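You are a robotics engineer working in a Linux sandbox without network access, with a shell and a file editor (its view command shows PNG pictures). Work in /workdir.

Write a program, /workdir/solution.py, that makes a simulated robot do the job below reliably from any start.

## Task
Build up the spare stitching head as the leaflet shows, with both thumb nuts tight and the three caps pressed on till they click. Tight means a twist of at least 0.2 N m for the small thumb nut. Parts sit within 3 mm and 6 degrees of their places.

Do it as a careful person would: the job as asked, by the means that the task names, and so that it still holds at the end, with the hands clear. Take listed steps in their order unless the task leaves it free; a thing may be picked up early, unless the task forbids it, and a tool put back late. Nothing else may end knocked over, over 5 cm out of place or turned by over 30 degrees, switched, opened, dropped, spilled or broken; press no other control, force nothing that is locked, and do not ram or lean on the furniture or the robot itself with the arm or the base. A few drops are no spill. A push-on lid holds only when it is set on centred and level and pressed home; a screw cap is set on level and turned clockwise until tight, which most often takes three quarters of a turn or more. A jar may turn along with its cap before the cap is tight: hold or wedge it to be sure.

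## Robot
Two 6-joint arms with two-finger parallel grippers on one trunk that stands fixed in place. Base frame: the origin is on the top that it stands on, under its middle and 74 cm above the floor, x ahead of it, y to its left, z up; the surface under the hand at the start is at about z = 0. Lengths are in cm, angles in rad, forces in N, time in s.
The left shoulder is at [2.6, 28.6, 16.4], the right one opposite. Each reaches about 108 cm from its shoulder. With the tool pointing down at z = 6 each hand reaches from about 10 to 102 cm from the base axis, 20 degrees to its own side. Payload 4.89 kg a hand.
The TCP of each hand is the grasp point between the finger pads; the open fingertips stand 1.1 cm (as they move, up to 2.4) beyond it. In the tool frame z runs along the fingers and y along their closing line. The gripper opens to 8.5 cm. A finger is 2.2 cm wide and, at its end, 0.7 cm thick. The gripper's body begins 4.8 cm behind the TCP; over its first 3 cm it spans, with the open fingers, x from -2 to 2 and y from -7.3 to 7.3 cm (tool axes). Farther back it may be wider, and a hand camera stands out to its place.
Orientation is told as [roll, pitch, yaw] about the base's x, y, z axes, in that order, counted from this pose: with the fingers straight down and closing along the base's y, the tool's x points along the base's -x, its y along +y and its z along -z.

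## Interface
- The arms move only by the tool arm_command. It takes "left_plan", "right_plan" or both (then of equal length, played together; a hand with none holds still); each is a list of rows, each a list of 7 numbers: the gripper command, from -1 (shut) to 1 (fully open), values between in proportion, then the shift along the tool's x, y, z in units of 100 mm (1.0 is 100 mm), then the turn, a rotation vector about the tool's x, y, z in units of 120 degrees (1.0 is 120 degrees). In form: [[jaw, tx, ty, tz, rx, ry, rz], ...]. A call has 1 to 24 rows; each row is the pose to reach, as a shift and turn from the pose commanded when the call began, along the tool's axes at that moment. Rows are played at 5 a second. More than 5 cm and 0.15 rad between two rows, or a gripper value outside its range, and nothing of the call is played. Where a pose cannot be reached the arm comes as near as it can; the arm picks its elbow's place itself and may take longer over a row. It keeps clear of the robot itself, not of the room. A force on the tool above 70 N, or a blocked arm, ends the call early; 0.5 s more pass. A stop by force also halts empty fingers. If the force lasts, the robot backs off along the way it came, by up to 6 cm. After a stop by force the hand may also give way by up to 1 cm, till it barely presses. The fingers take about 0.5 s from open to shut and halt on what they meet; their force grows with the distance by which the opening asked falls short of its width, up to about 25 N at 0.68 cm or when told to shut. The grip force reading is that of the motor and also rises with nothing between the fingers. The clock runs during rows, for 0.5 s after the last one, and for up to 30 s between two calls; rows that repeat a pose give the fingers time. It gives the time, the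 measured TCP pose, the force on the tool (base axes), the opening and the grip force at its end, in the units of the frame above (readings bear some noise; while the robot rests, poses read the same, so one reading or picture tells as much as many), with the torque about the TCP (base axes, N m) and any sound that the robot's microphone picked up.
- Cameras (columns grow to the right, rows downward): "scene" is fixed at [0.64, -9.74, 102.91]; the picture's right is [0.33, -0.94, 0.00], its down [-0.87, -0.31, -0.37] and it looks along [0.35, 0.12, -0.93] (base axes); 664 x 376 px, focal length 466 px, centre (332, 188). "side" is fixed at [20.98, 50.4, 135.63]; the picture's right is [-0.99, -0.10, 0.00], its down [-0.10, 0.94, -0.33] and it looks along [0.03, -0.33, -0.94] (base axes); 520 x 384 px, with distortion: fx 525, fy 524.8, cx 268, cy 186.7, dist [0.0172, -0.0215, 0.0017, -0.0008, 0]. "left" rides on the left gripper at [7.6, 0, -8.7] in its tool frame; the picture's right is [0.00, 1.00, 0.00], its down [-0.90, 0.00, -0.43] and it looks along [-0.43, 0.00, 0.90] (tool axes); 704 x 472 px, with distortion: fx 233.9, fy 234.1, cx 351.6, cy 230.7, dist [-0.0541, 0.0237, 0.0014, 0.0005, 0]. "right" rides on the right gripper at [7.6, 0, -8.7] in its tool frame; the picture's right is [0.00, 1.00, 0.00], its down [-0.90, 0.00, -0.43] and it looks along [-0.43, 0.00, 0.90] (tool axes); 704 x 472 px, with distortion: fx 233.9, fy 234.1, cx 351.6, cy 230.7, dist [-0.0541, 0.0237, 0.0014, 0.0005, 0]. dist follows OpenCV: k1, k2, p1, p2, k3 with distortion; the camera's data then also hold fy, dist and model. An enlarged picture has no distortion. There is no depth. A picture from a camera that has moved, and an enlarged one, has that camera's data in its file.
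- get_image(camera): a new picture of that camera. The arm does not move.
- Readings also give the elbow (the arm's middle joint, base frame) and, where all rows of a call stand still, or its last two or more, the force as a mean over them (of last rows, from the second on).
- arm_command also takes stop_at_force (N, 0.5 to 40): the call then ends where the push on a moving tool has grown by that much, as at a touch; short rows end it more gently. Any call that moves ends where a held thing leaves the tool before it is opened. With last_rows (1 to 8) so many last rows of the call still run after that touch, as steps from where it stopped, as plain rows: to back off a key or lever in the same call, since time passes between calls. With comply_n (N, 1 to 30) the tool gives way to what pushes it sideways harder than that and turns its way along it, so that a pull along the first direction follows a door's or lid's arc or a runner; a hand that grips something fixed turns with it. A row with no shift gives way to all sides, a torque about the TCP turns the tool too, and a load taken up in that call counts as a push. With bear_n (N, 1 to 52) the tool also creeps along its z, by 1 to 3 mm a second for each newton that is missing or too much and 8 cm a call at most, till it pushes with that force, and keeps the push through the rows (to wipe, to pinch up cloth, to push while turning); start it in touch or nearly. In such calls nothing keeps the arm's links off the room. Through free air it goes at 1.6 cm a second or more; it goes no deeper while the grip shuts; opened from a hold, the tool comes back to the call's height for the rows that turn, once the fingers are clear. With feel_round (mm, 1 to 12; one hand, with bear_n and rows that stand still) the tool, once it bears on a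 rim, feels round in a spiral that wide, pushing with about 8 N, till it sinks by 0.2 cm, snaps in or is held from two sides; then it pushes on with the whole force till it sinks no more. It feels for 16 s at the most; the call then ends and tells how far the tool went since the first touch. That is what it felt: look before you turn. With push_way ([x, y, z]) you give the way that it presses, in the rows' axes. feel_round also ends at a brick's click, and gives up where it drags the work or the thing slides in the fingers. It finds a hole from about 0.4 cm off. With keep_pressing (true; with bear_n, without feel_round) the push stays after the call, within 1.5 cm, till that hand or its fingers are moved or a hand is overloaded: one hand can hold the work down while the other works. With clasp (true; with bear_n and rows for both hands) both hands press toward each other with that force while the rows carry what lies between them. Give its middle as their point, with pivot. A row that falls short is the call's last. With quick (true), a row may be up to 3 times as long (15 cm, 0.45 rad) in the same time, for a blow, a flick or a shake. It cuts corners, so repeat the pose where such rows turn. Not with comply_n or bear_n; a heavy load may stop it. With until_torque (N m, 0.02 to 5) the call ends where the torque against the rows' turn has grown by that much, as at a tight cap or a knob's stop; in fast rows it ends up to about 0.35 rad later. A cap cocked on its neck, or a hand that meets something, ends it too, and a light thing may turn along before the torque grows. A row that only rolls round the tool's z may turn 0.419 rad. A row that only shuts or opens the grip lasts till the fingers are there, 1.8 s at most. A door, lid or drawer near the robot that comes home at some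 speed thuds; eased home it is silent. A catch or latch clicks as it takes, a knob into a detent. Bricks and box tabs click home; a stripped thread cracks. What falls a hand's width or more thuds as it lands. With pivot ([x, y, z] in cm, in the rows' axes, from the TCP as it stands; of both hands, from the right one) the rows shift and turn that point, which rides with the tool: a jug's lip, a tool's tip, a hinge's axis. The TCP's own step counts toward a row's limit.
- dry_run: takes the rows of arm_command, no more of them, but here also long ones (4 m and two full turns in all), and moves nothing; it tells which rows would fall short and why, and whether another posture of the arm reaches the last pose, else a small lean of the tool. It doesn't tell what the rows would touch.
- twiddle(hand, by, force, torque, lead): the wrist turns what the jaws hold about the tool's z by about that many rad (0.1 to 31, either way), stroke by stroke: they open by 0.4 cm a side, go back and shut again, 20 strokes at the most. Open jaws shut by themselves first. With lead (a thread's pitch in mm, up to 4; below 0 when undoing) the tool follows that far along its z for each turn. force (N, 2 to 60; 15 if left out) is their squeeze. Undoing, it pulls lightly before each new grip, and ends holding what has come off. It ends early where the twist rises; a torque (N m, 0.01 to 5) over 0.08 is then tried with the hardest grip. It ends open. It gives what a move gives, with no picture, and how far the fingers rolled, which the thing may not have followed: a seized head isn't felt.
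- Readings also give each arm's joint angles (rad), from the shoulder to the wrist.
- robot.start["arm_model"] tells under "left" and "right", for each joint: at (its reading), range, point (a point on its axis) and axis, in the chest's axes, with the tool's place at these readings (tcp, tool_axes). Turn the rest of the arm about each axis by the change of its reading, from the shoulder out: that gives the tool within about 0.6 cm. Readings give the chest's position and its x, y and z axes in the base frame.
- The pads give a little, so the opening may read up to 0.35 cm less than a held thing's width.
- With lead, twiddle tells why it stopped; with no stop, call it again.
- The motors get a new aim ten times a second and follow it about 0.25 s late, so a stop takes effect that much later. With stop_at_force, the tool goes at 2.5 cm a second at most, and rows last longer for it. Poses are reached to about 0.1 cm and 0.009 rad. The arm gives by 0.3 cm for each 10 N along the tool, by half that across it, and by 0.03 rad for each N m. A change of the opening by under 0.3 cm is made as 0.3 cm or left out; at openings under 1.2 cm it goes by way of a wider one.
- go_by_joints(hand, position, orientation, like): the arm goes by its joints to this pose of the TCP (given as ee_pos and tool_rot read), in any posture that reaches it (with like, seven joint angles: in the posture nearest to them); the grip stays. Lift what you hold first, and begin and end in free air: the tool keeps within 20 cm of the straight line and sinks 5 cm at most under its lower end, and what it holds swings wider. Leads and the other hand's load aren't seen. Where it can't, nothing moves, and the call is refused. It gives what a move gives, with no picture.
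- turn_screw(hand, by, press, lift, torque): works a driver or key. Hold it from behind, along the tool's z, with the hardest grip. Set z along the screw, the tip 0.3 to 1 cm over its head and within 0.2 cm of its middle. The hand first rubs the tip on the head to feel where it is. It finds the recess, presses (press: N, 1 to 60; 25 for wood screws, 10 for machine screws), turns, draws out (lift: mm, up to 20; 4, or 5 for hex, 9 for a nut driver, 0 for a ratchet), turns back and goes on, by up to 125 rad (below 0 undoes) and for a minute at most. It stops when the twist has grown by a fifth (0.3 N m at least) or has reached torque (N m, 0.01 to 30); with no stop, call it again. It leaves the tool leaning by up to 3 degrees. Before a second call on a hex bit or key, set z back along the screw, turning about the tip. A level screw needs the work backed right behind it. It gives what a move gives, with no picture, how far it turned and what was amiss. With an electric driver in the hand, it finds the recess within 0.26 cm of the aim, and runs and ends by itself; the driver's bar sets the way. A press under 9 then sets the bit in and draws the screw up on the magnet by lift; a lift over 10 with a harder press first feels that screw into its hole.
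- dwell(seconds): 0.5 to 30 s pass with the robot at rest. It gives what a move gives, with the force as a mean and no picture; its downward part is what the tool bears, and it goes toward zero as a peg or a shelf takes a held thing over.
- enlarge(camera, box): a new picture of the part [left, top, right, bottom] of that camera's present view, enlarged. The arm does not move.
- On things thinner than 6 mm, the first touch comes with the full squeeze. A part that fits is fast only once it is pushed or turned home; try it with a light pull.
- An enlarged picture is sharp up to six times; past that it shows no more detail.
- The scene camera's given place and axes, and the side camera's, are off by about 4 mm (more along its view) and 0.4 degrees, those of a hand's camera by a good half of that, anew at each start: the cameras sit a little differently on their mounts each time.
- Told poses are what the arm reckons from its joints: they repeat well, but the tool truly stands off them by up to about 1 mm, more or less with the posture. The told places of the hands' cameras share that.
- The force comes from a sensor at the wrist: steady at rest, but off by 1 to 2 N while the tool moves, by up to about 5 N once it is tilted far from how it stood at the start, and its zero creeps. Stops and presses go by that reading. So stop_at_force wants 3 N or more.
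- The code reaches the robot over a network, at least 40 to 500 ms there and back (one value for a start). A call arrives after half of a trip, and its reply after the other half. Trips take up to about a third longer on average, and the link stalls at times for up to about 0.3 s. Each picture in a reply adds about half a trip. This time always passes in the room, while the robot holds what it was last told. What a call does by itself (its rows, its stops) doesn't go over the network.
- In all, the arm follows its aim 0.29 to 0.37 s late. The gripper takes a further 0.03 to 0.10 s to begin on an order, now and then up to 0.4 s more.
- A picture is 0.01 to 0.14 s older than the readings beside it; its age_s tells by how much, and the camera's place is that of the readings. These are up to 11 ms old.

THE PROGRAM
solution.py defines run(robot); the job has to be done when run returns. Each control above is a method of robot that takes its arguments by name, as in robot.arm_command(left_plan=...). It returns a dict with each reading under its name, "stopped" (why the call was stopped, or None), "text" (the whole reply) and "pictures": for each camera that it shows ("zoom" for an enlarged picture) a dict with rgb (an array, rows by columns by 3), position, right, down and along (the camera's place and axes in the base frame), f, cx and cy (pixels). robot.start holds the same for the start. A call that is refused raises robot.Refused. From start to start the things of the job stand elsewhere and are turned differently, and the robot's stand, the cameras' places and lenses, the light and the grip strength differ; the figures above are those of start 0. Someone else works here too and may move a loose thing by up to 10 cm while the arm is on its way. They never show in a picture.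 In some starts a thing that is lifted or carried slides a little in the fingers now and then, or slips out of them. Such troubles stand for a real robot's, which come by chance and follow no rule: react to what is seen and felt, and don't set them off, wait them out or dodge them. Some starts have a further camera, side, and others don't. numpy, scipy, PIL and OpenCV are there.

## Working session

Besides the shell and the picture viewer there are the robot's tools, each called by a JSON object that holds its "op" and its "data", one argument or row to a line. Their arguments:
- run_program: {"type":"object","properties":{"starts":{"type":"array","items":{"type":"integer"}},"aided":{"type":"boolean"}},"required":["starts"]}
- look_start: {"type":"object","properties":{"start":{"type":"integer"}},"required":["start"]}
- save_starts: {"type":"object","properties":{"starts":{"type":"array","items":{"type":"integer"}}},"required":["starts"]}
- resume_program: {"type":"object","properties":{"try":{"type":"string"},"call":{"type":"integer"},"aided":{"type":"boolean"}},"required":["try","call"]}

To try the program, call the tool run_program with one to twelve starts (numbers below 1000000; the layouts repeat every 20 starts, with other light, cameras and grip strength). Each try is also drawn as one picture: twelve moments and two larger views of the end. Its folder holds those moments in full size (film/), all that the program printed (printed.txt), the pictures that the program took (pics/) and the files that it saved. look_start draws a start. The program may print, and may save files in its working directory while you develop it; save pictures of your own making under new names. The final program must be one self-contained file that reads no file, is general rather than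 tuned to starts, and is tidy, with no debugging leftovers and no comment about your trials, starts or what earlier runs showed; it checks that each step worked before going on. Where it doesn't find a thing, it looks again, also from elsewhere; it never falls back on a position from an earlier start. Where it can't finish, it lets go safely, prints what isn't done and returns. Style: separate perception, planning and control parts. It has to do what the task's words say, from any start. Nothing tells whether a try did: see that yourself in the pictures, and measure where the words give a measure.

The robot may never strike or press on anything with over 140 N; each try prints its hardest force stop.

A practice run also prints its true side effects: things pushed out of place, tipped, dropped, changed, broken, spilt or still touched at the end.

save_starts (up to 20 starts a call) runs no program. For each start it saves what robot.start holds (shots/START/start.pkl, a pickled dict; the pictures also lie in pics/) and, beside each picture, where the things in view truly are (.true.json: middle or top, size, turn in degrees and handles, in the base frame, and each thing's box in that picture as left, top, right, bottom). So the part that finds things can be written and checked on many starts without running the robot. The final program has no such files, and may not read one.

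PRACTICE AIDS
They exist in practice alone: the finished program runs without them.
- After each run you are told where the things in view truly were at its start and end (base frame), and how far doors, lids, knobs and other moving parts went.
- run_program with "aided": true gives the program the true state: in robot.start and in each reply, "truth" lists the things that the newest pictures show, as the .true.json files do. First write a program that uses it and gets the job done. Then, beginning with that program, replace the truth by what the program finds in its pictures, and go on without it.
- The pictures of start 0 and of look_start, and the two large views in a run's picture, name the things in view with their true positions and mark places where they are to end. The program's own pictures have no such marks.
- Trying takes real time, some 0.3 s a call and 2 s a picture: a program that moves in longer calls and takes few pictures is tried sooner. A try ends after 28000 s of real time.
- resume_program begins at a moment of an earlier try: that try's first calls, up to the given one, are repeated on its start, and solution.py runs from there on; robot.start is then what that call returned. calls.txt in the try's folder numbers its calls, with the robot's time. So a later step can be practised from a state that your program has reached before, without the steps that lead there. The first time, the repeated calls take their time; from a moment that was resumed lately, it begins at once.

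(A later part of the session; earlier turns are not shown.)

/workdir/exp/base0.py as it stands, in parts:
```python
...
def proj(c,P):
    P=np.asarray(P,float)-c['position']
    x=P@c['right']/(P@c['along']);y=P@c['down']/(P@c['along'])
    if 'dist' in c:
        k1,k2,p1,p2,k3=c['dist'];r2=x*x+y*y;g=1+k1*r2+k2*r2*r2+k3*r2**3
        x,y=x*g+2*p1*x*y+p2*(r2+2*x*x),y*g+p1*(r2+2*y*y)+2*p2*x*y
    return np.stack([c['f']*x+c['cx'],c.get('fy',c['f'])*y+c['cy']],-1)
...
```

View /workdir/v/a.png

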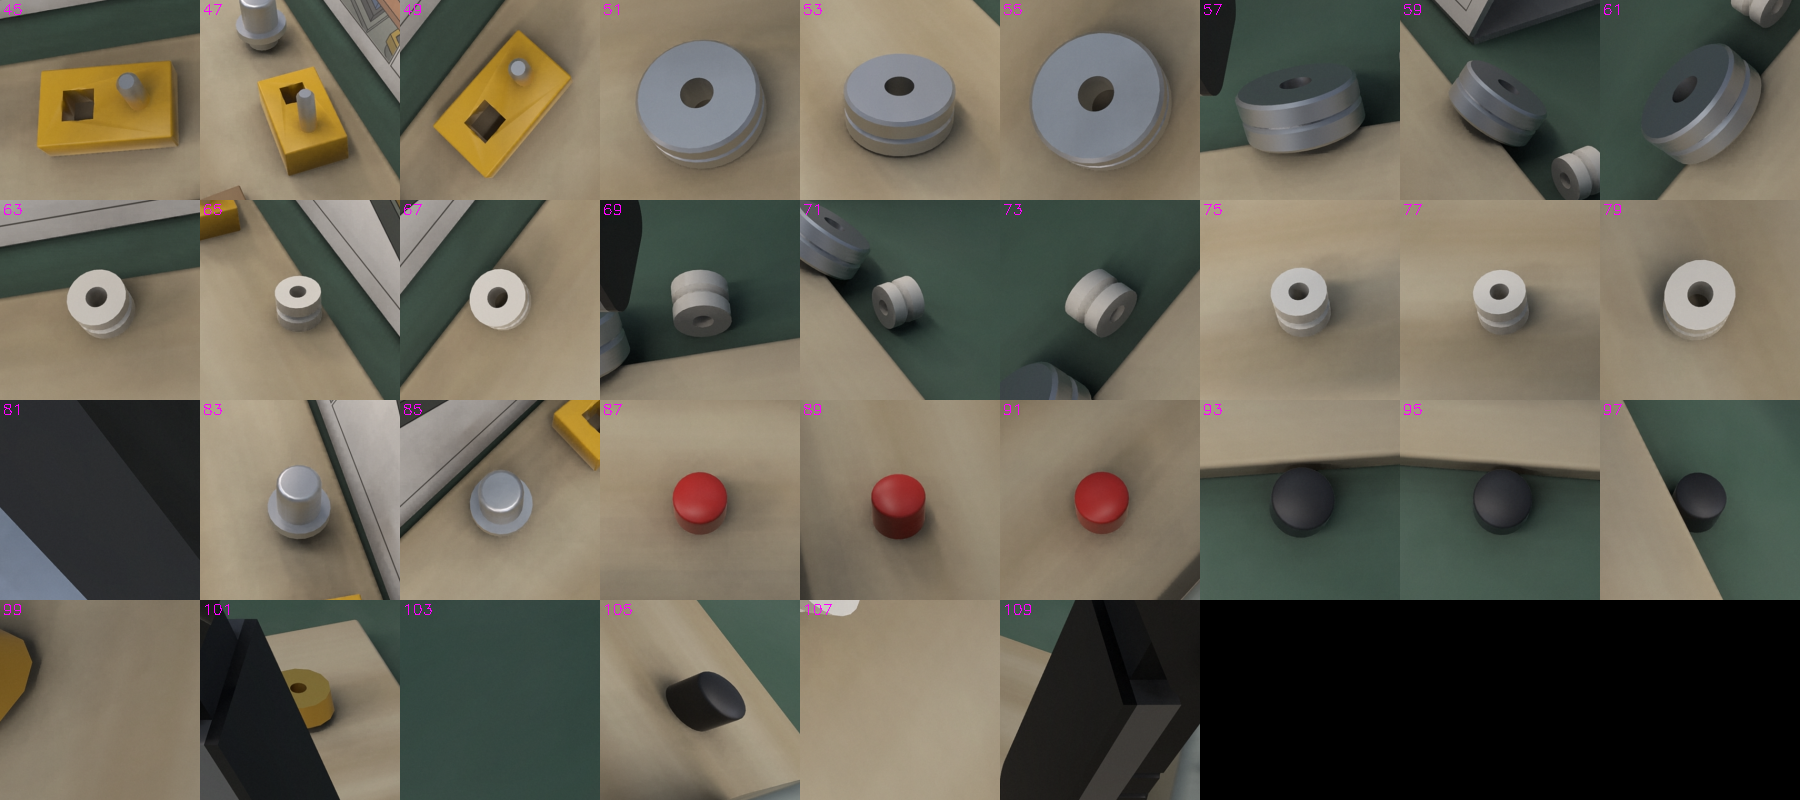

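View /workdir/v/b.png

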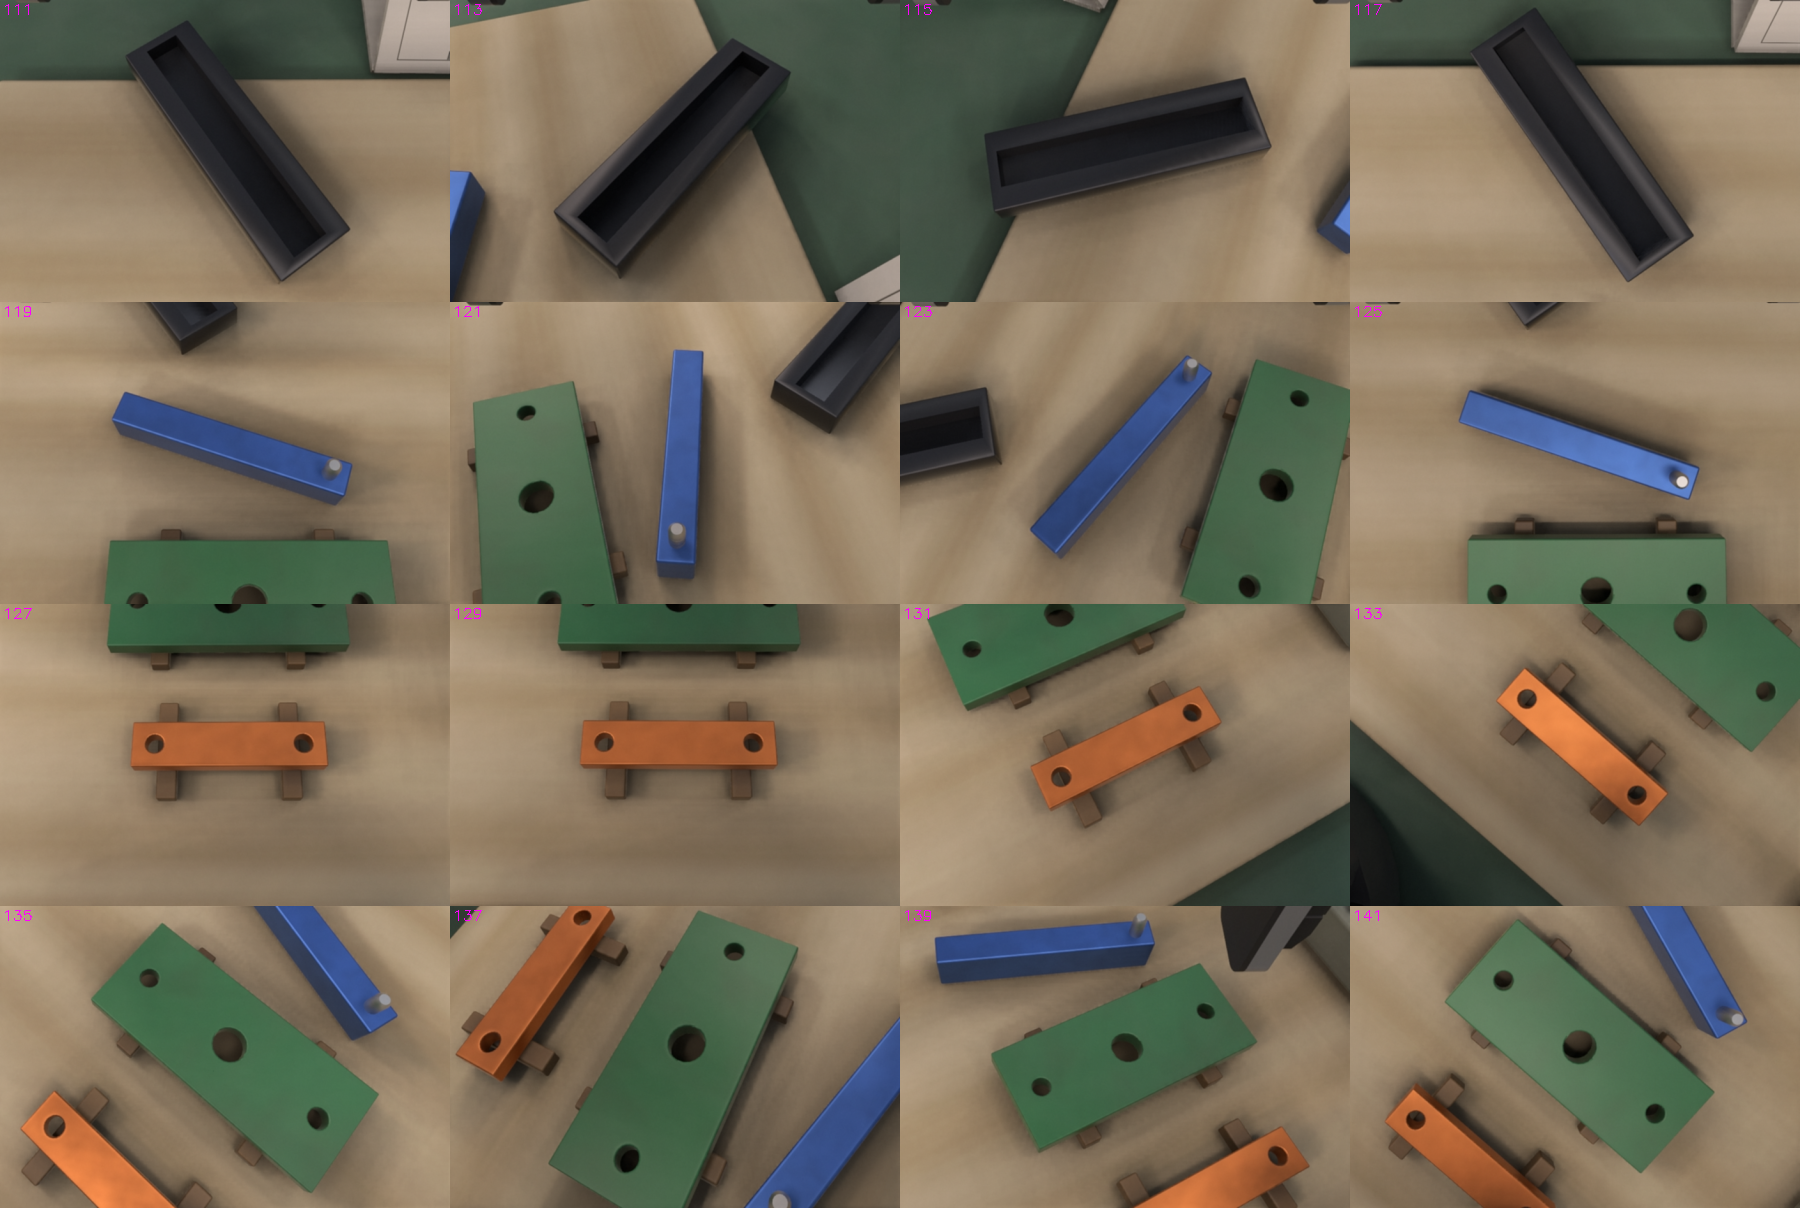

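```bash
cd /workdir; mkdir -p src; cat > src/a_head.py <<'E'
import math
from dataclasses import dataclass, field

import cv2
import numpy as np
from scipy.spatial.transform import Rotation
E
cat > src/b_geometry.py <<'E'


# ======================================================================================
# Geometry: poses are 4 x 4 matrices, lengths are in cm
# ======================================================================================

UP = np.array([0.0, 0.0, 1.0])
TOOL_DOWN = np.diag([-1.0, 1.0, -1.0])


def pose(position=(0, 0, 0), axes=None):
    out = np.eye(4)
    out[:3, 3] = position
    if axes is not None:
        out[:3, :3] = axes
    return out


def turn(vector):
    return cv2.Rodrigues(np.asarray(vector, float).reshape(3, 1))[0]


def turn_z(angle):
    return turn([0, 0, angle])


def turn_of(axes):
    return Rotation.from_matrix(axes).as_rotvec()


def turn_between(a, b):
    """The shortest rotation that takes direction a to direction b."""
    axis = np.cross(a, b)
    size = np.linalg.norm(axis)
    if size < 1e-9:
        return np.eye(3) if a @ b > 0 else turn(np.pi * unit(np.cross(a, [0.6, 0.8, 0.1])))
    return turn(axis / size * math.atan2(size, a @ b))


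def unit(vector):
    return np.asarray(vector, float) / (np.linalg.norm(vector, axis=-1, keepdims=True) + 1e-12)


def inverse(frame):
    return pose(-frame[:3, :3].T @ frame[:3, 3], frame[:3, :3].T)


def apply(frame, points):
    return np.asarray(points, float) @ frame[:3, :3].T + frame[:3, 3]


def shifted(frame, shift):
    return pose(frame[:3, 3] + shift, frame[:3, :3])


def nudged(frame, step):
    """The frame moved by step[:3] and turned about its origin by step[3:], in the outer axes."""
    return pose(frame[:3, 3] + step[:3], turn(step[3:]) @ frame[:3, :3])


def yaw_of(frame):
    return math.atan2(frame[1, 0], frame[0, 0])


def tilt_of(frame):
    return math.acos(min(1.0, max(-1.0, frame[2, 2])))


def wrapped(angle, period=2 * np.pi):
    return (angle + period / 2) % period - period / 2


class Shape:
    """Boxes and upright cylinders, together with the edges that a camera sees on them."""

    def __init__(self):
        self.boxes, self.cylinders = [], []
        self.lines, self.circles, self.flanks = [], [], []

    def rectangle(self, x0, x1, y0, y1, z, weight=1.0):
        corners = [(x0, y0, z), (x1, y0, z), (x1, y1, z), (x0, y1, z)]
        self.lines += [(corners[i - 1], corners[i], weight) for i in range(4)]
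        return self

    def circle(self, x, y, radius, z, weight=1.0):
        self.circles.append((x, y, radius, z, weight))
        return self

    def box(self, x0, x1, y0, y1, z0, z1, top=1.0, sides=0.5, foot=0.5):
        self.boxes.append(((x0, y0, z0), (x1, y1, z1)))
        for z, weight in ((z1, top), (z0, foot)):
            if weight:
                self.rectangle(x0, x1, y0, y1, z, weight)
        if sides:
            self.lines += [((x, y, z0), (x, y, z1), sides) for x in (x0, x1) for y in (y0, y1)]
        return self

    def cylinder(self, x, y, radius, z0, z1, top=1.0, sides=1.0, foot=0.5):
        self.cylinders.append((x, y, radius, z0, z1))
        for z, weight in ((z1, top), (z0, foot)):
            if weight:
                self.circle(x, y, radius, z, weight)
        if sides:
            self.flanks.append((x, y, radius, z0, z1, sides))
        return self

    def edges(self, eye, spacing):
        """Points, tangents and weights along all edges, for a camera at eye."""
        lines = list(self.lines)
        for x, y, radius, z0, z1, weight in self.flanks:
            reach = math.hypot(eye[0] - x, eye[1] - y)
            half = math.acos(min(1.0, radius / max(reach, 1e-6)))
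            for angle in math.atan2(eye[1] - y, eye[0] - x) + np.array([half, -half]):
                u, v = x + radius * math.cos(angle), y + radius * math.sin(angle)
                lines.append(((u, v, z0), (u, v, z1), weight if half > 0.5 else 0.0))
        points, tangents, weights = [], [], []
        for a, b, weight in lines:
            a, b = np.array(a, float), np.array(b, float)
            length = math.dist(a, b)
            count = max(2, round(length / spacing))
            points.append(a + np.outer((np.arange(count) + 0.7) / (count + 0.4), b - a))
            tangents.append(np.broadcast_to((b - a) / length, (count, 3)))
            weights.append(np.full(count, weight))
        for x, y, radius, z, weight in self.circles:
            count = max(12, round(2 * np.pi * radius / spacing))
            angle = np.arange(count) * 2 * np.pi / count
            cos, sin = np.cos(angle), np.sin(angle)
            points.append(np.column_stack([x + radius * cos, y + radius * sin, np.full(count, z)]))
            tangents.append(np.column_stack([-sin, cos, np.zeros(count)]))
            weights.append(np.full(count, weight))
        return np.vstack(points), np.vstack(tangents), np.concatenate(weights)

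    def hides(self, points, eye, grow=-0.01):
        """Which of the points this shape hides from a camera at eye."""
        ray = eye - points
        ray = np.where(np.abs(ray) < 1e-9, 1e-9, ray)
        hidden = np.zeros(len(points), bool)
        if self.boxes:
            boxes = np.array(self.boxes, float)[:, :, None, :]
            a, b = (boxes[:, 0] - grow - points) / ray, (boxes[:, 1] + grow - points) / ray
            enter, leave = np.minimum(a, b).max(2), np.maximum(a, b).min(2)
            hidden |= (np.maximum(enter, 0) < np.minimum(leave, 1)).any(0)
        if self.cylinders:
            x, y, radius, z0, z1 = np.array(self.cylinders, float).T[:, :, None]
            dx, dy = points[:, 0] - x, points[:, 1] - y
            flat = ray[:, 0] ** 2 + ray[:, 1] ** 2
            middle = -(dx * ray[:, 0] + dy * ray[:, 1]) / flat
            square = middle ** 2 - (dx ** 2 + dy ** 2 - (radius + grow) ** 2) / flat
            half = np.sqrt(np.maximum(square, 0))
            a, b = (z0 - grow - points[:, 2]) / ray[:, 2], (z1 + grow - points[:, 2]) / ray[:, 2]
            enter = np.maximum(np.maximum(middle - half, np.minimum(a, b)), 0)
            leave = np.minimum(np.minimum(middle + half, np.maximum(a, b)), 1)
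            hidden |= ((square > 0) & (enter < leave)).any(0)
        return hidden

    def distance(self, points):
        """Signed distance from each point to the shape."""
        best = np.full(len(points), np.inf)
        for low, high in self.boxes:
            gap = np.maximum(np.array(low) - points, points - np.array(high))
            best = np.minimum(best, np.linalg.norm(np.maximum(gap, 0), axis=1) + np.minimum(gap.max(1), 0))
        for x, y, radius, z0, z1 in self.cylinders:
            side = np.hypot(points[:, 0] - x, points[:, 1] - y) - radius
            end = np.maximum(z0 - points[:, 2], points[:, 2] - z1)
            outside = np.hypot(np.maximum(side, 0), np.maximum(end, 0))
            best = np.minimum(best, outside + np.minimum(np.maximum(side, end), 0))
        return best

    def pieces(self):
        """The corner points of each convex piece."""
        ring = np.arange(20) * np.pi / 10
        out = [np.array([(x, y, z) for x in (a[0], b[0]) for y in (a[1], b[1]) for z in (a[2], b[2])], float)
               for a, b in self.boxes]
        out += [np.array([(x + r * math.cos(t), y + r * math.sin(t), z) for t in ring for z in (z0, z1)])
                for x, y, r, z0, z1 in self.cylinders]
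        return out
E
cat > exp/dims.py <<'E'
import sys,pickle
exec(open('/workdir/src/a_head.py').read()+open('/workdir/src/b_geometry.py').read())
from scipy.optimize import least_squares
class V:
    def __init__(s,pic):
        s.pic=pic;s.rgb=pic['rgb']
        A=np.array([pic['right'],pic['down'],pic['along']]).T;u,_,vt=np.linalg.svd(A)
        s.told=pose(pic['position'],u@vt);s.img=cv2.GaussianBlur(s.rgb.astype(np.float32),(0,0),0.9)
    def cam(s,m): return s.told@pose(m[:3],turn(m[3:]))
    def proj(s,P,m):
        q=apply(inverse(s.cam(m)),P);c=s.pic;z=np.maximum(q[:,2],.1);x=q[:,0]/z;y=q[:,1]/z
        if 'dist' in c:
            k1,k2,p1,p2,k3=c['dist'];r2=x*x+y*y;g=1+k1*r2+k2*r2*r2+k3*r2**3
            x,y=x*g+2*p1*x*y+p2*(r2+2*x*x),y*g+p1*(r2+2*y*y)+2*p2*x*y
        return np.stack([c['f']*x+c['cx'],c.get('fy',c['f'])*y+c['cy']],-1)
def search(v,uv,n,R):
    s=np.arange(-R-1,R+2,dtype=np.float32);t=np.stack([-n[:,1],n[:,0]],1);prof=0
    for k in (-1.5,0,1.5):
        g=(uv+k*t)[:,None]+s[None,:,None]*n[:,None]
        prof=prof+cv2.remap(v.img,g[...,0].astype(np.float32),g[...,1].astype(np.float32),cv2.INTER_LINEAR,borderMode=cv2.BORDER_REPLICATE)/3
    G=np.linalg.norm(prof[:,2:]-prof[:,:-2],axis=2)/2
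    pk=(G[:,1:-1]>=G[:,:-2])&(G[:,1:-1]>G[:,2:]);ss=s[2:-2]
    sc=np.sqrt(G[:,1:-1])*pk*np.exp(-.5*(ss/(R*.7))**2);j=sc.argmax(1);i=np.arange(len(j))
    a,b,c=G[i,j],G[i,j+1],G[i,j+2];off=ss[j]+np.clip(.5*(a-c)/np.minimum(a-2*b+c,-1e-6),-.5,.5)
    return off,b*(sc.max(1)>0)
class Fixed(Shape):
    pass
def sample(make,d,eye,d0,sp):
    # same sample counts as for d0
    S=make(d);S0=make(d0)
    P=[];T=[];W=[]
    def lines(S):
        L=list(S.lines)
        for x,y,r,z0,z1,w in S.flanks:
            reach=math.hypot(eye[0]-x,eye[1]-y);h=math.acos(min(1,r/reach))
            for a in math.atan2(eye[1]-y,eye[0]-x)+np.array([h,-h]):
                u,v=x+r*math.cos(a),y+r*math.sin(a);L.append(((u,v,z0),(u,v,z1),w if h>.5 else 0))
        return L
    for (a,b,w),(a0,b0,_) in zip(lines(S),lines(S0)):
        a=np.array(a,float);b=np.array(b,float);n=max(2,min(25,round(math.dist(a0,b0)/sp)))
        P.append(a+np.outer((np.arange(n)+.7)/(n+.4),b-a));T.append(np.tile(unit(b-a),(n,1)));W.append(np.full(n,w))
    for (x,y,r,z,w),c0 in zip(S.circles,S0.circles):
        n=max(16,round(6.28*c0[2]/sp));t=np.arange(n)*2*np.pi/n
        P.append(np.c_[x+r*np.cos(t),y+r*np.sin(t),np.full(n,z)]);T.append(np.c_[-np.sin(t),np.cos(t),0*t]);W.append(np.full(n,w))
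    return np.vstack(P),np.vstack(T),np.concatenate(W),S
def fit(make,d,free,views,T,m,fitm=False,radii=(14,10,7,5,4,3),sp=.12,dof=(0,1,5),dprior=.3):
    d=dict(d);m=np.array(m,float)
    for R in radii:
        rows=[];rhs=[];nd=len(free)
        for v in views:
            eye=apply(inverse(T),v.cam(m)[:3,3]);P,Tg,W,S=sample(make,d,eye,d,sp)
            uv=v.proj(apply(T,P),m);H,Wd=v.rgb.shape[:2]
            ok=~S.hides(P,eye)&(uv[:,0]>5)&(uv[:,0]<Wd-5)&(uv[:,1]>5)&(uv[:,1]<H-5)&(W>0)
            if ok.sum()<5: continue
            t=unit(v.proj(apply(T,P+.01*Tg),m)-uv);n=np.c_[-t[:,1],t[:,0]][ok];uv=uv[ok]
            off,g=search(v,uv,n,R);J=[]
            for k in dof:
                e=np.zeros(6);e[k]=1e-4;J.append(((v.proj(apply(nudged(T,e),P[ok]),m)-uv)*n).sum(1)/1e-4)
            for k in range(6):
                e=np.zeros(6);e[k]=1e-4;J.append(((v.proj(apply(T,P[ok]),m+e)-uv)*n).sum(1)/1e-4*fitm)
            for k in free:
                d2=dict(d);d2[k]+=1e-4;P2=sample(make,d2,eye,d,sp)[0][ok];J.append(((v.proj(apply(T,P2),m)-uv)*n).sum(1)/1e-4)
            rows.append(np.c_[np.array(J).T,off,W[ok]*g/(g+3)*(g>1)])
        A=np.vstack(rows);J,r,w0=A[:,:-2],A[:,-2],A[:,-1];x=np.zeros(J.shape[1])
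        pr=np.r_[np.full(len(dof),.1),np.full(6,1.),np.full(nd,1/dprior**2)]
        for it in range(8):
            c=max(R/3*(.8**it),.7);w=w0/(1+((r-J@x)/c)**2)**2
            Hs=J.T@(J*w[:,None])+np.diag(pr);x=np.linalg.solve(Hs,J.T@(w*r))
        e=np.zeros(6);e[list(dof)]=x[:len(dof)];T=nudged(T,e);m=m+x[len(dof):len(dof)+6]
        for k,dx in zip(free,x[len(dof)+6:]): d[k]+=dx
    res=np.abs(r-J@x)[w0>0]
    print('n',len(res),'median px %.2f'%np.median(res),'pose',T[:3,3].round(3),'yaw %.2f'%np.degrees(yaw_of(T)),'m',m[:3].round(3),np.degrees(m[3:]).round(3))
    print({k:round(float(d[k]),3) for k in free})
    return d,T,m
def draw(v,S,T,m,sp=.12):
    im=v.rgb.copy();eye=apply(inverse(T),v.cam(m)[:3,3]);P,_,W=S.edges(eye,sp);ok=~S.hides(P,eye)&(W>0)
    for u in v.proj(apply(T,P[ok]),m):
        if np.abs(u).max()<3000: cv2.circle(im,(int(round(u[0])),int(round(u[1]))),0,(255,0,255),-1)
    return im
def save(ims,cols,out='/workdir/v/a.png'):
    while len(ims)%cols: ims.append(ims[0]*0)
    h=min(i.shape[0] for i in ims);w=min(i.shape[1] for i in ims)
    cv2.imwrite(out,np.vstack([np.hstack([i[:h,:w] for i in ims[k:k+cols]]) for k in range(0,len(ims),cols)])[...,::-1])
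E
cat > exp/body.py <<'E'
exec(open('/workdir/exp/dims.py').read())
L=pickle.load(open('/workdir/runs/004_start0/log.pkl','rb'))
views=[V(l[4]) for l in L if l[0]=='body' and 'dist' not in l[4]]
def body(d):
    g=type('g',(),d);S=Shape()
    S.box(-g.L,g.L,-g.W,g.W,0,g.H,top=.3,sides=0,foot=0)
    S.box(g.px0,g.px1,-g.pw,g.pw,g.H,g.ph,sides=0,foot=0);S.rectangle(g.ix0,g.ix1,-g.iw,g.iw,g.ph)
    for s in (1,-1):
        S.cylinder(g.sx,s*g.sy,g.sr,g.H,g.sh);S.cylinder(g.sx,s*g.sy,g.tr,g.sh,g.th,foot=0,top=0);S.circle(g.sx,s*g.sy,g.tr2,g.th)
        S.cylinder(g.rx,s*g.ry,g.rr,g.H,g.rh);S.cylinder(g.rx,s*g.ry,g.rpr,g.rh,g.rph,foot=0,top=0);S.circle(g.rx,s*g.ry,g.rpr2,g.rph)
        S.circle(g.c1,s*g.cy,g.cr,g.ch);S.circle(g.c2,s*g.cy,g.cr,g.ch)
    for x,y in ((g.w1,g.wy1),(g.w2,g.wy2),(g.w3,g.wy3)):
        S.cylinder(x,y,g.wr,g.H,g.wh);S.cylinder(x,y,g.wpr,g.wh,g.wph,foot=0,top=0);S.circle(x,y,g.wpr2,g.wph)
    S.cylinder(g.kx,0,g.kr,g.H,g.kh);S.box(g.kx-g.kq,g.kx+g.kq,-g.kq,g.kq,g.kh,g.kt,top=1,sides=1)
    S.rectangle(g.l0,g.l1,g.m0,g.m1,g.H)
    return S
d=dict(L=15.5,W=5.5,H=2.4,px0=-15.4,px1=-3.3,pw=2.7,ph=3.0,ix0=-14.9,ix1=-3.8,iw=1.68,sx=-11.3,sy=4.,sr=.9,sh=5.2,tr=.3,tr2=.25,th=7.6,
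 rx=6.,ry=1.8,rr=.9,rh=3.0,rpr=.35,rpr2=.3,rph=5.4,c1=-5,c2=14.4,cy=4.5,cr=.5,ch=2.45,w1=10.3,w2=12.4,w3=14.4,wy1=.95,wy2=-.95,wy3=.95,wr=.5,wh=2.7,wpr=.2,wpr2=.16,wph=4.4,kx=.5,kr=1.1,kh=3.4,kq=.4,kt=4.6,l0=-1.8,l1=3.4,m0=-4.9,m1=-3.5)
T=pose([27.1,8,1.2],turn_z(-np.pi/2));m=np.zeros(6)
if __name__=='__main__':
    d,T,m=fit(body,d,list(d),views,T,m,True,radii=(20,20,15,15,10,10,7,7,5,4,3),dprior=.05)
    pickle.dump((d,T,m),open('/workdir/exp/body.pkl','wb'))
    save([draw(views[i],body(d),T,m) for i in (14,15,2,3)],2)
E
time python3 exp/body.py
```

```text
n 18547 median px 0.32 pose [27.085  7.929  1.2  ] yaw -90.01 m [-0.074  0.083  0.15 ] [-0.135  0.268  0.111]
{'L': 15.337, 'W': 5.298, 'H': 2.995, 'px0': -15.097, 'px1': -2.957, 'pw': 2.656, 'ph': 3.528, 'ix0': -14.591, 'ix1': -3.449, 'iw': 1.677, 'sx': -11.007, 'sy': 3.996, 'sr': 0.799, 'sh': 5.25, 'tr': 0.294, 'tr2': 0.194, 'th': 7.594, 'rx': 5.99, 'ry': 1.749, 'rr': 0.901, 'rh': 2.929, 'rpr': 0.398, 'rpr2': 0.295, 'rph': 5.817, 'c1': -5.009, 'c2': 14.295, 'cy': 4.4, 'cr': 0.508, 'ch': 3.04, 'w1': 10.19, 'w2': 12.187, 'w3': 14.191, 'wy1': 0.901, 'wy2': -0.898, 'wy3': 0.9, 'wr': 0.495, 'wh': 3.294, 'wpr': 0.249, 'wpr2': 0.142, 'wph': 4.784, 'kx': 0.691, 'kr': 1.094, 'kh': 3.982, 'kq': 0.373, 'kt': 5.109, 'l0': -1.508, 'l1': 3.484, 'm0': -4.796, 'm1': -3.399}
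real	0m28.044s
user	0m29.214s
sys	0m0.335s
```

View /workdir/v/a.png

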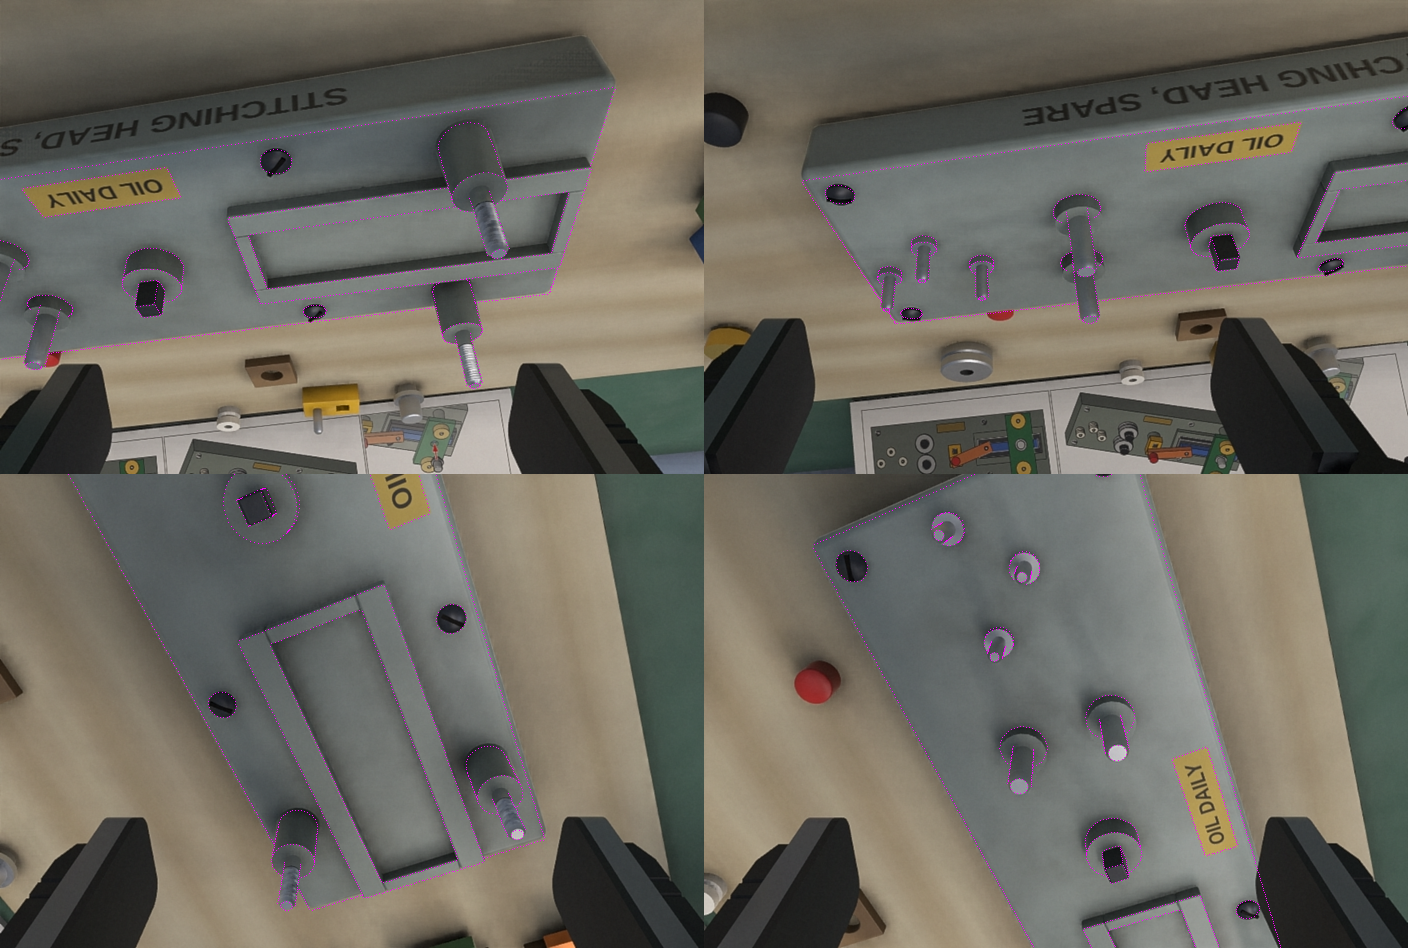

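```bash
cd /workdir; cat > exp/body2.py <<'E'
__name__='x'
exec(open('/workdir/exp/body.py').read())
d,T,m=pickle.load(open('/workdir/exp/body.pkl','rb'))
d.update(rh=3.5,sh=5.6,ph=3.6,kq=.4,kt=5.2,L=15.4,W=5.4,pw=2.7)
d,T,m=fit(body,d,list(d),views,T,m,True,radii=(8,6,5,4,3,3),dprior=.05)
pickle.dump((d,T,m),open('/workdir/exp/body2.pkl','wb'))
def crop(i,P):
    v=views[i];u=v.proj(apply(T,[P]),m)[0].astype(int);im=v.rgb
    x=min(max(u[0]-80,0),704-160);y=min(max(u[1]-80,0),474-160)
    a=cv2.resize(im[y:y+160,x:x+160],None,fx=3,fy=3,interpolation=cv2.INTER_CUBIC)
    S=body(d);eye=apply(inverse(T),v.cam(m)[:3,3]);Q,_,W=S.edges(eye,.15);ok=~S.hides(Q,eye)&(W>0)
    for w in (v.proj(apply(T,Q[ok]),m)-[x,y]+.5)*3-.5:
        if np.abs(w).max()<3000: cv2.circle(a,(int(round(w[0])),int(round(w[1]))),1,(255,0,255),-1)
    return a
save([crop(14,[-11,-4,5.5]),crop(15,[3.3,0,4]),crop(14,[-4,0,3.3])],3)
E
python3 exp/body2.py
cat > exp/parts.py <<'E'
exec(open('/workdir/exp/dims.py').read())
L=pickle.load(open('/workdir/runs/004_start0/log.pkl','rb'))
_,_,mr=pickle.load(open('/workdir/exp/body2.pkl','rb'))
def G(d): return type('g',(),d)
def bender(d):
    g=G(d);return Shape().box(-g.a,g.a,-g.b,g.b,0,g.h).rectangle(g.i0,g.i1,-g.iw,g.iw,g.h)
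def driver(d):
    g=G(d);return Shape().box(-g.a,g.a,-g.b,g.b,0,g.h).cylinder(g.px,0,g.pr,g.h,g.ph,top=0,foot=0).circle(g.px,0,g.pr2,g.ph)
def link(d):
    g=G(d);return Shape().box(-g.a,g.a,-g.b,g.b,0,g.h).circle(g.x0,0,g.r0,g.h).circle(g.x1,0,g.r1,g.h)
def plate(d):
    g=G(d);return Shape().box(-g.a,g.a,-g.b,g.b,0,g.h).circle(g.x0,g.y0,g.r0,g.h).circle(g.x1,g.y0,g.r1,g.h).circle(g.x2,g.y2,g.r2,g.h)
def crank(d):
    g=G(d);return Shape().box(-g.a,g.a,-g.b,g.b,0,g.h).cylinder(0,g.py,g.pr,g.h,g.ph,top=0,foot=0).circle(0,g.py,g.pr2,g.ph).rectangle(-g.q,g.q,g.qy-g.q,g.qy+g.q,g.h)
def rnd(d):
    g=G(d);S=Shape().cylinder(0,0,g.r,0,g.h,top=0).circle(0,0,g.r2,g.h2)
    if 'hr' in d:S.circle(0,0,g.hr,g.h2)
    return S
def swivel(d):
    g=G(d);return Shape().cylinder(0,0,g.r0,0,g.z0,top=0).cylinder(0,0,1.0,g.z0,g.z1).cylinder(0,0,g.r2,g.z1,g.h,top=0,foot=.3).circle(0,0,g.r3,2.4)
ims=[]
def go(name,make,d,idx,p,yaw,m,fitm=False,radii=(20,14,10,7,5,4,3),fix=()):
    print(name);vs=[V(L[i][4]) for i in idx];T=pose(p,turn_z(np.radians(yaw)))
    d,T,m=fit(make,d,[],vs,T,m,fitm,radii=(25,15,10),dprior=.03)
    d,T,m=fit(make,d,[k for k in d if k not in fix],vs,T,m,fitm,radii=radii,dprior=.03)
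    ims.append(draw(vs[1],make(d),T,m)[60:414,100:604]);return m
ml=np.zeros(6)
ml=go('plate',plate,dict(a=5.2,b=2.2,h=.8,x0=-4,x1=4,x2=0,y0=0,y2=0,r0=.37,r1=.37,r2=.67),[135,137,139,141],[28.6,35,1.9],-90,ml,True)
go('bender',bender,dict(a=5.5,b=1.6,h=1.4,i0=-5,i1=5,iw=.8),[111,113,115,117],[44.9,39.7,1.2],34,ml)
go('driver',driver,dict(a=4.9,b=.7,h=1.6,px=4.2,pr=.3,pr2=.2,ph=2.9),[119,121,123,125],[34.6,35.7,1.2],-109,ml)
go('link',link,dict(a=3.85,b=.9,h=.8,x0=-2.95,x1=2.95,r0=.38,r1=.38),[127,129,131,133],[22.1,35,1.9],-90,ml)
go('crank',crank,dict(a=1.1,b=1.85,h=1.2,py=.75,pr=.3,pr2=.2,ph=2.8,q=.45,qy=-.75),[45,47,49],[45.9,12.2,1.2],175,mr)
go('steel',rnd,dict(r=1.7,h=1.3,r2=1.62,h2=1.4,hr=.45),[51,53,55],[42.5,-6,1.2],0,mr)
go('white',rnd,dict(r=.8,h=1.2,r2=.8,h2=1.2,hr=.3),[63,65,67],[47.1,4.8,1.2],0,mr)
go('red',rnd,dict(r=.75,h=1.1,r2=.73,h2=1.15),[87,89,91],[36.1,-2.7,1.2],0,mr)
go('swivel',swivel,dict(r0=.6,z0=.8,z1=1.0,r2=.7,h=2.3,r3=.55),[85,83],[46.3,17.3,1.2],0,mr)
save(ims,3,'/workdir/v/b.png')
E
python3 exp/parts.py | grep -v "^{}"
```

```text
n 19407 median px 0.30 pose [27.085  7.928  1.2  ] yaw -90.01 m [-0.073  0.083  0.149] [-0.136  0.266  0.109]
{'L': 15.338, 'W': 5.3, 'H': 2.993, 'px0': -15.098, 'px1': -2.957, 'pw': 2.656, 'ph': 3.528, 'ix0': -14.592, 'ix1': -3.45, 'iw': 1.677, 'sx': -11.008, 'sy': 3.997, 'sr': 0.799, 'sh': 5.25, 'tr': 0.294, 'tr2': 0.194, 'th': 7.593, 'rx': 5.99, 'ry': 1.75, 'rr': 0.891, 'rh': 3.577, 'rpr': 0.399, 'rpr2': 0.295, 'rph': 5.816, 'c1': -5.01, 'c2': 14.296, 'cy': 4.401, 'cr': 0.508, 'ch': 3.039, 'w1': 10.19, 'w2': 12.187, 'w3': 14.192, 'wy1': 0.901, 'wy2': -0.898, 'wy3': 0.9, 'wr': 0.495, 'wh': 3.294, 'wpr': 0.249, 'wpr2': 0.142, 'wph': 4.783, 'kx': 0.691, 'kr': 1.094, 'kh': 3.982, 'kq': 0.373, 'kt': 5.109, 'l0': -1.509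, 'l1': 3.484, 'm0': -4.797, 'm1': -3.399}
plate
n 864 median px 0.65 pose [28.589 35.03   1.9  ] yaw -91.70 m [ 0.214 -0.224 -0.39 ] [-0.486  0.046  1.933]
n 850 median px 0.33 pose [28.629 35.014  1.9  ] yaw -91.19 m [ 0.363 -0.133 -0.443] [-0.254 -0.314  1.325]
{'a': 5.226, 'b': 2.196, 'h': 0.838, 'x0': -4.04, 'x1': 4.02, 'x2': -0.009, 'y0': -0.005, 'y2': -0.006, 'r0': 0.395, 'r1': 0.388, 'r2': 0.663}
bender
n 931 median px 1.28 pose [45.036 39.764  1.2  ] yaw 33.30 m [ 0.363 -0.133 -0.443] [-0.254 -0.314  1.325]
n 878 median px 0.31 pose [45.023 39.763  1.2  ] yaw 33.28 m [ 0.363 -0.133 -0.443] [-0.254 -0.314  1.325]
{'a': 5.514, 'b': 1.587, 'h': 1.445, 'i0': -5.12, 'i1': 5.137, 'iw': 0.739}
driver
n 669 median px 1.03 pose [34.754 35.79   1.2  ] yaw -110.26 m [ 0.363 -0.133 -0.443] [-0.254 -0.314  1.325]
n 671 median px 0.46 pose [34.716 35.783  1.2  ] yaw -110.01 m [ 0.363 -0.133 -0.443] [-0.254 -0.314  1.325]
{'a': 4.891, 'b': 0.664, 'h': 1.806, 'px': 4.15, 'pr': 0.299, 'pr2': 0.204, 'ph': 2.955}
link
n 659 median px 0.76 pose [22.23  35.077  1.9  ] yaw -91.17 m [ 0.363 -0.133 -0.443] [-0.254 -0.314  1.325]
n 637 median px 0.28 pose [22.211 35.092  1.9  ] yaw -91.16 m [ 0.363 -0.133 -0.443] [-0.254 -0.314  1.325]
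{'a': 3.822, 'b': 0.87, 'h': 0.83, 'x0': -2.937, 'x1': 2.951, 'r0': 0.382, 'r1': 0.382}
crank
n 645 median px 1.27 pose [45.921 12.102  1.2  ] yaw 174.84 m [-0.073  0.083  0.149] [-0.136  0.266  0.109]
n 644 median px 0.35 pose [45.916 12.113  1.2  ] yaw 174.91 m [-0.073  0.083  0.149] [-0.136  0.266  0.109]
{'a': 1.084, 'b': 1.841, 'h': 1.179, 'py': 0.95, 'pr': 0.299, 'pr2': 0.201, 'ph': 2.801, 'q': 0.438, 'qy': -0.751}
steel
n 522 median px 1.31 pose [42.494 -6.049  1.2  ] yaw 70.84 m [-0.073  0.083  0.149] [-0.136  0.266  0.109]
n 518 median px 0.33 pose [42.485 -6.067  1.2  ] yaw 72.35 m [-0.073  0.083  0.149] [-0.136  0.266  0.109]
{'r': 1.695, 'h': 1.3, 'r2': 1.596, 'h2': 1.416, 'hr': 0.452}
white
n 300 median px 0.65 pose [47.084  4.744  1.2  ] yaw 30.91 m [-0.073  0.083  0.149] [-0.136  0.266  0.109]
n 293 median px 0.41 pose [47.08  4.74  1.2 ] yaw 31.20 m [-0.073  0.083  0.149] [-0.136  0.266  0.109]
{'r': 0.792, 'h': 1.2, 'r2': 0.8, 'h2': 1.22, 'hr': 0.291}
red
n 229 median px 1.15 pose [36.056 -2.75   1.2  ] yaw 82.41 m [-0.073  0.083  0.149] [-0.136  0.266  0.109]
n 114 median px 0.30 pose [36.067 -2.75   1.2  ] yaw 82.69 m [-0.073  0.083  0.149] [-0.136  0.266  0.109]
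{'r': 0.74, 'h': 1.1, 'r2': 0.728, 'h2': 1.088}
swivel
n 289 median px 0.76 pose [46.276 17.218  1.2  ] yaw 40.14 m [-0.073  0.083  0.149] [-0.136  0.266  0.109]
n 275 median px 0.25 pose [46.267 17.227  1.2  ] yaw 144.60 m [-0.073  0.083  0.149] [-0.136  0.266  0.109]
{'r0': 0.557, 'z0': 0.767, 'z1': 1.068, 'r2': 0.695, 'h': 2.3, 'r3': 0.629}
```

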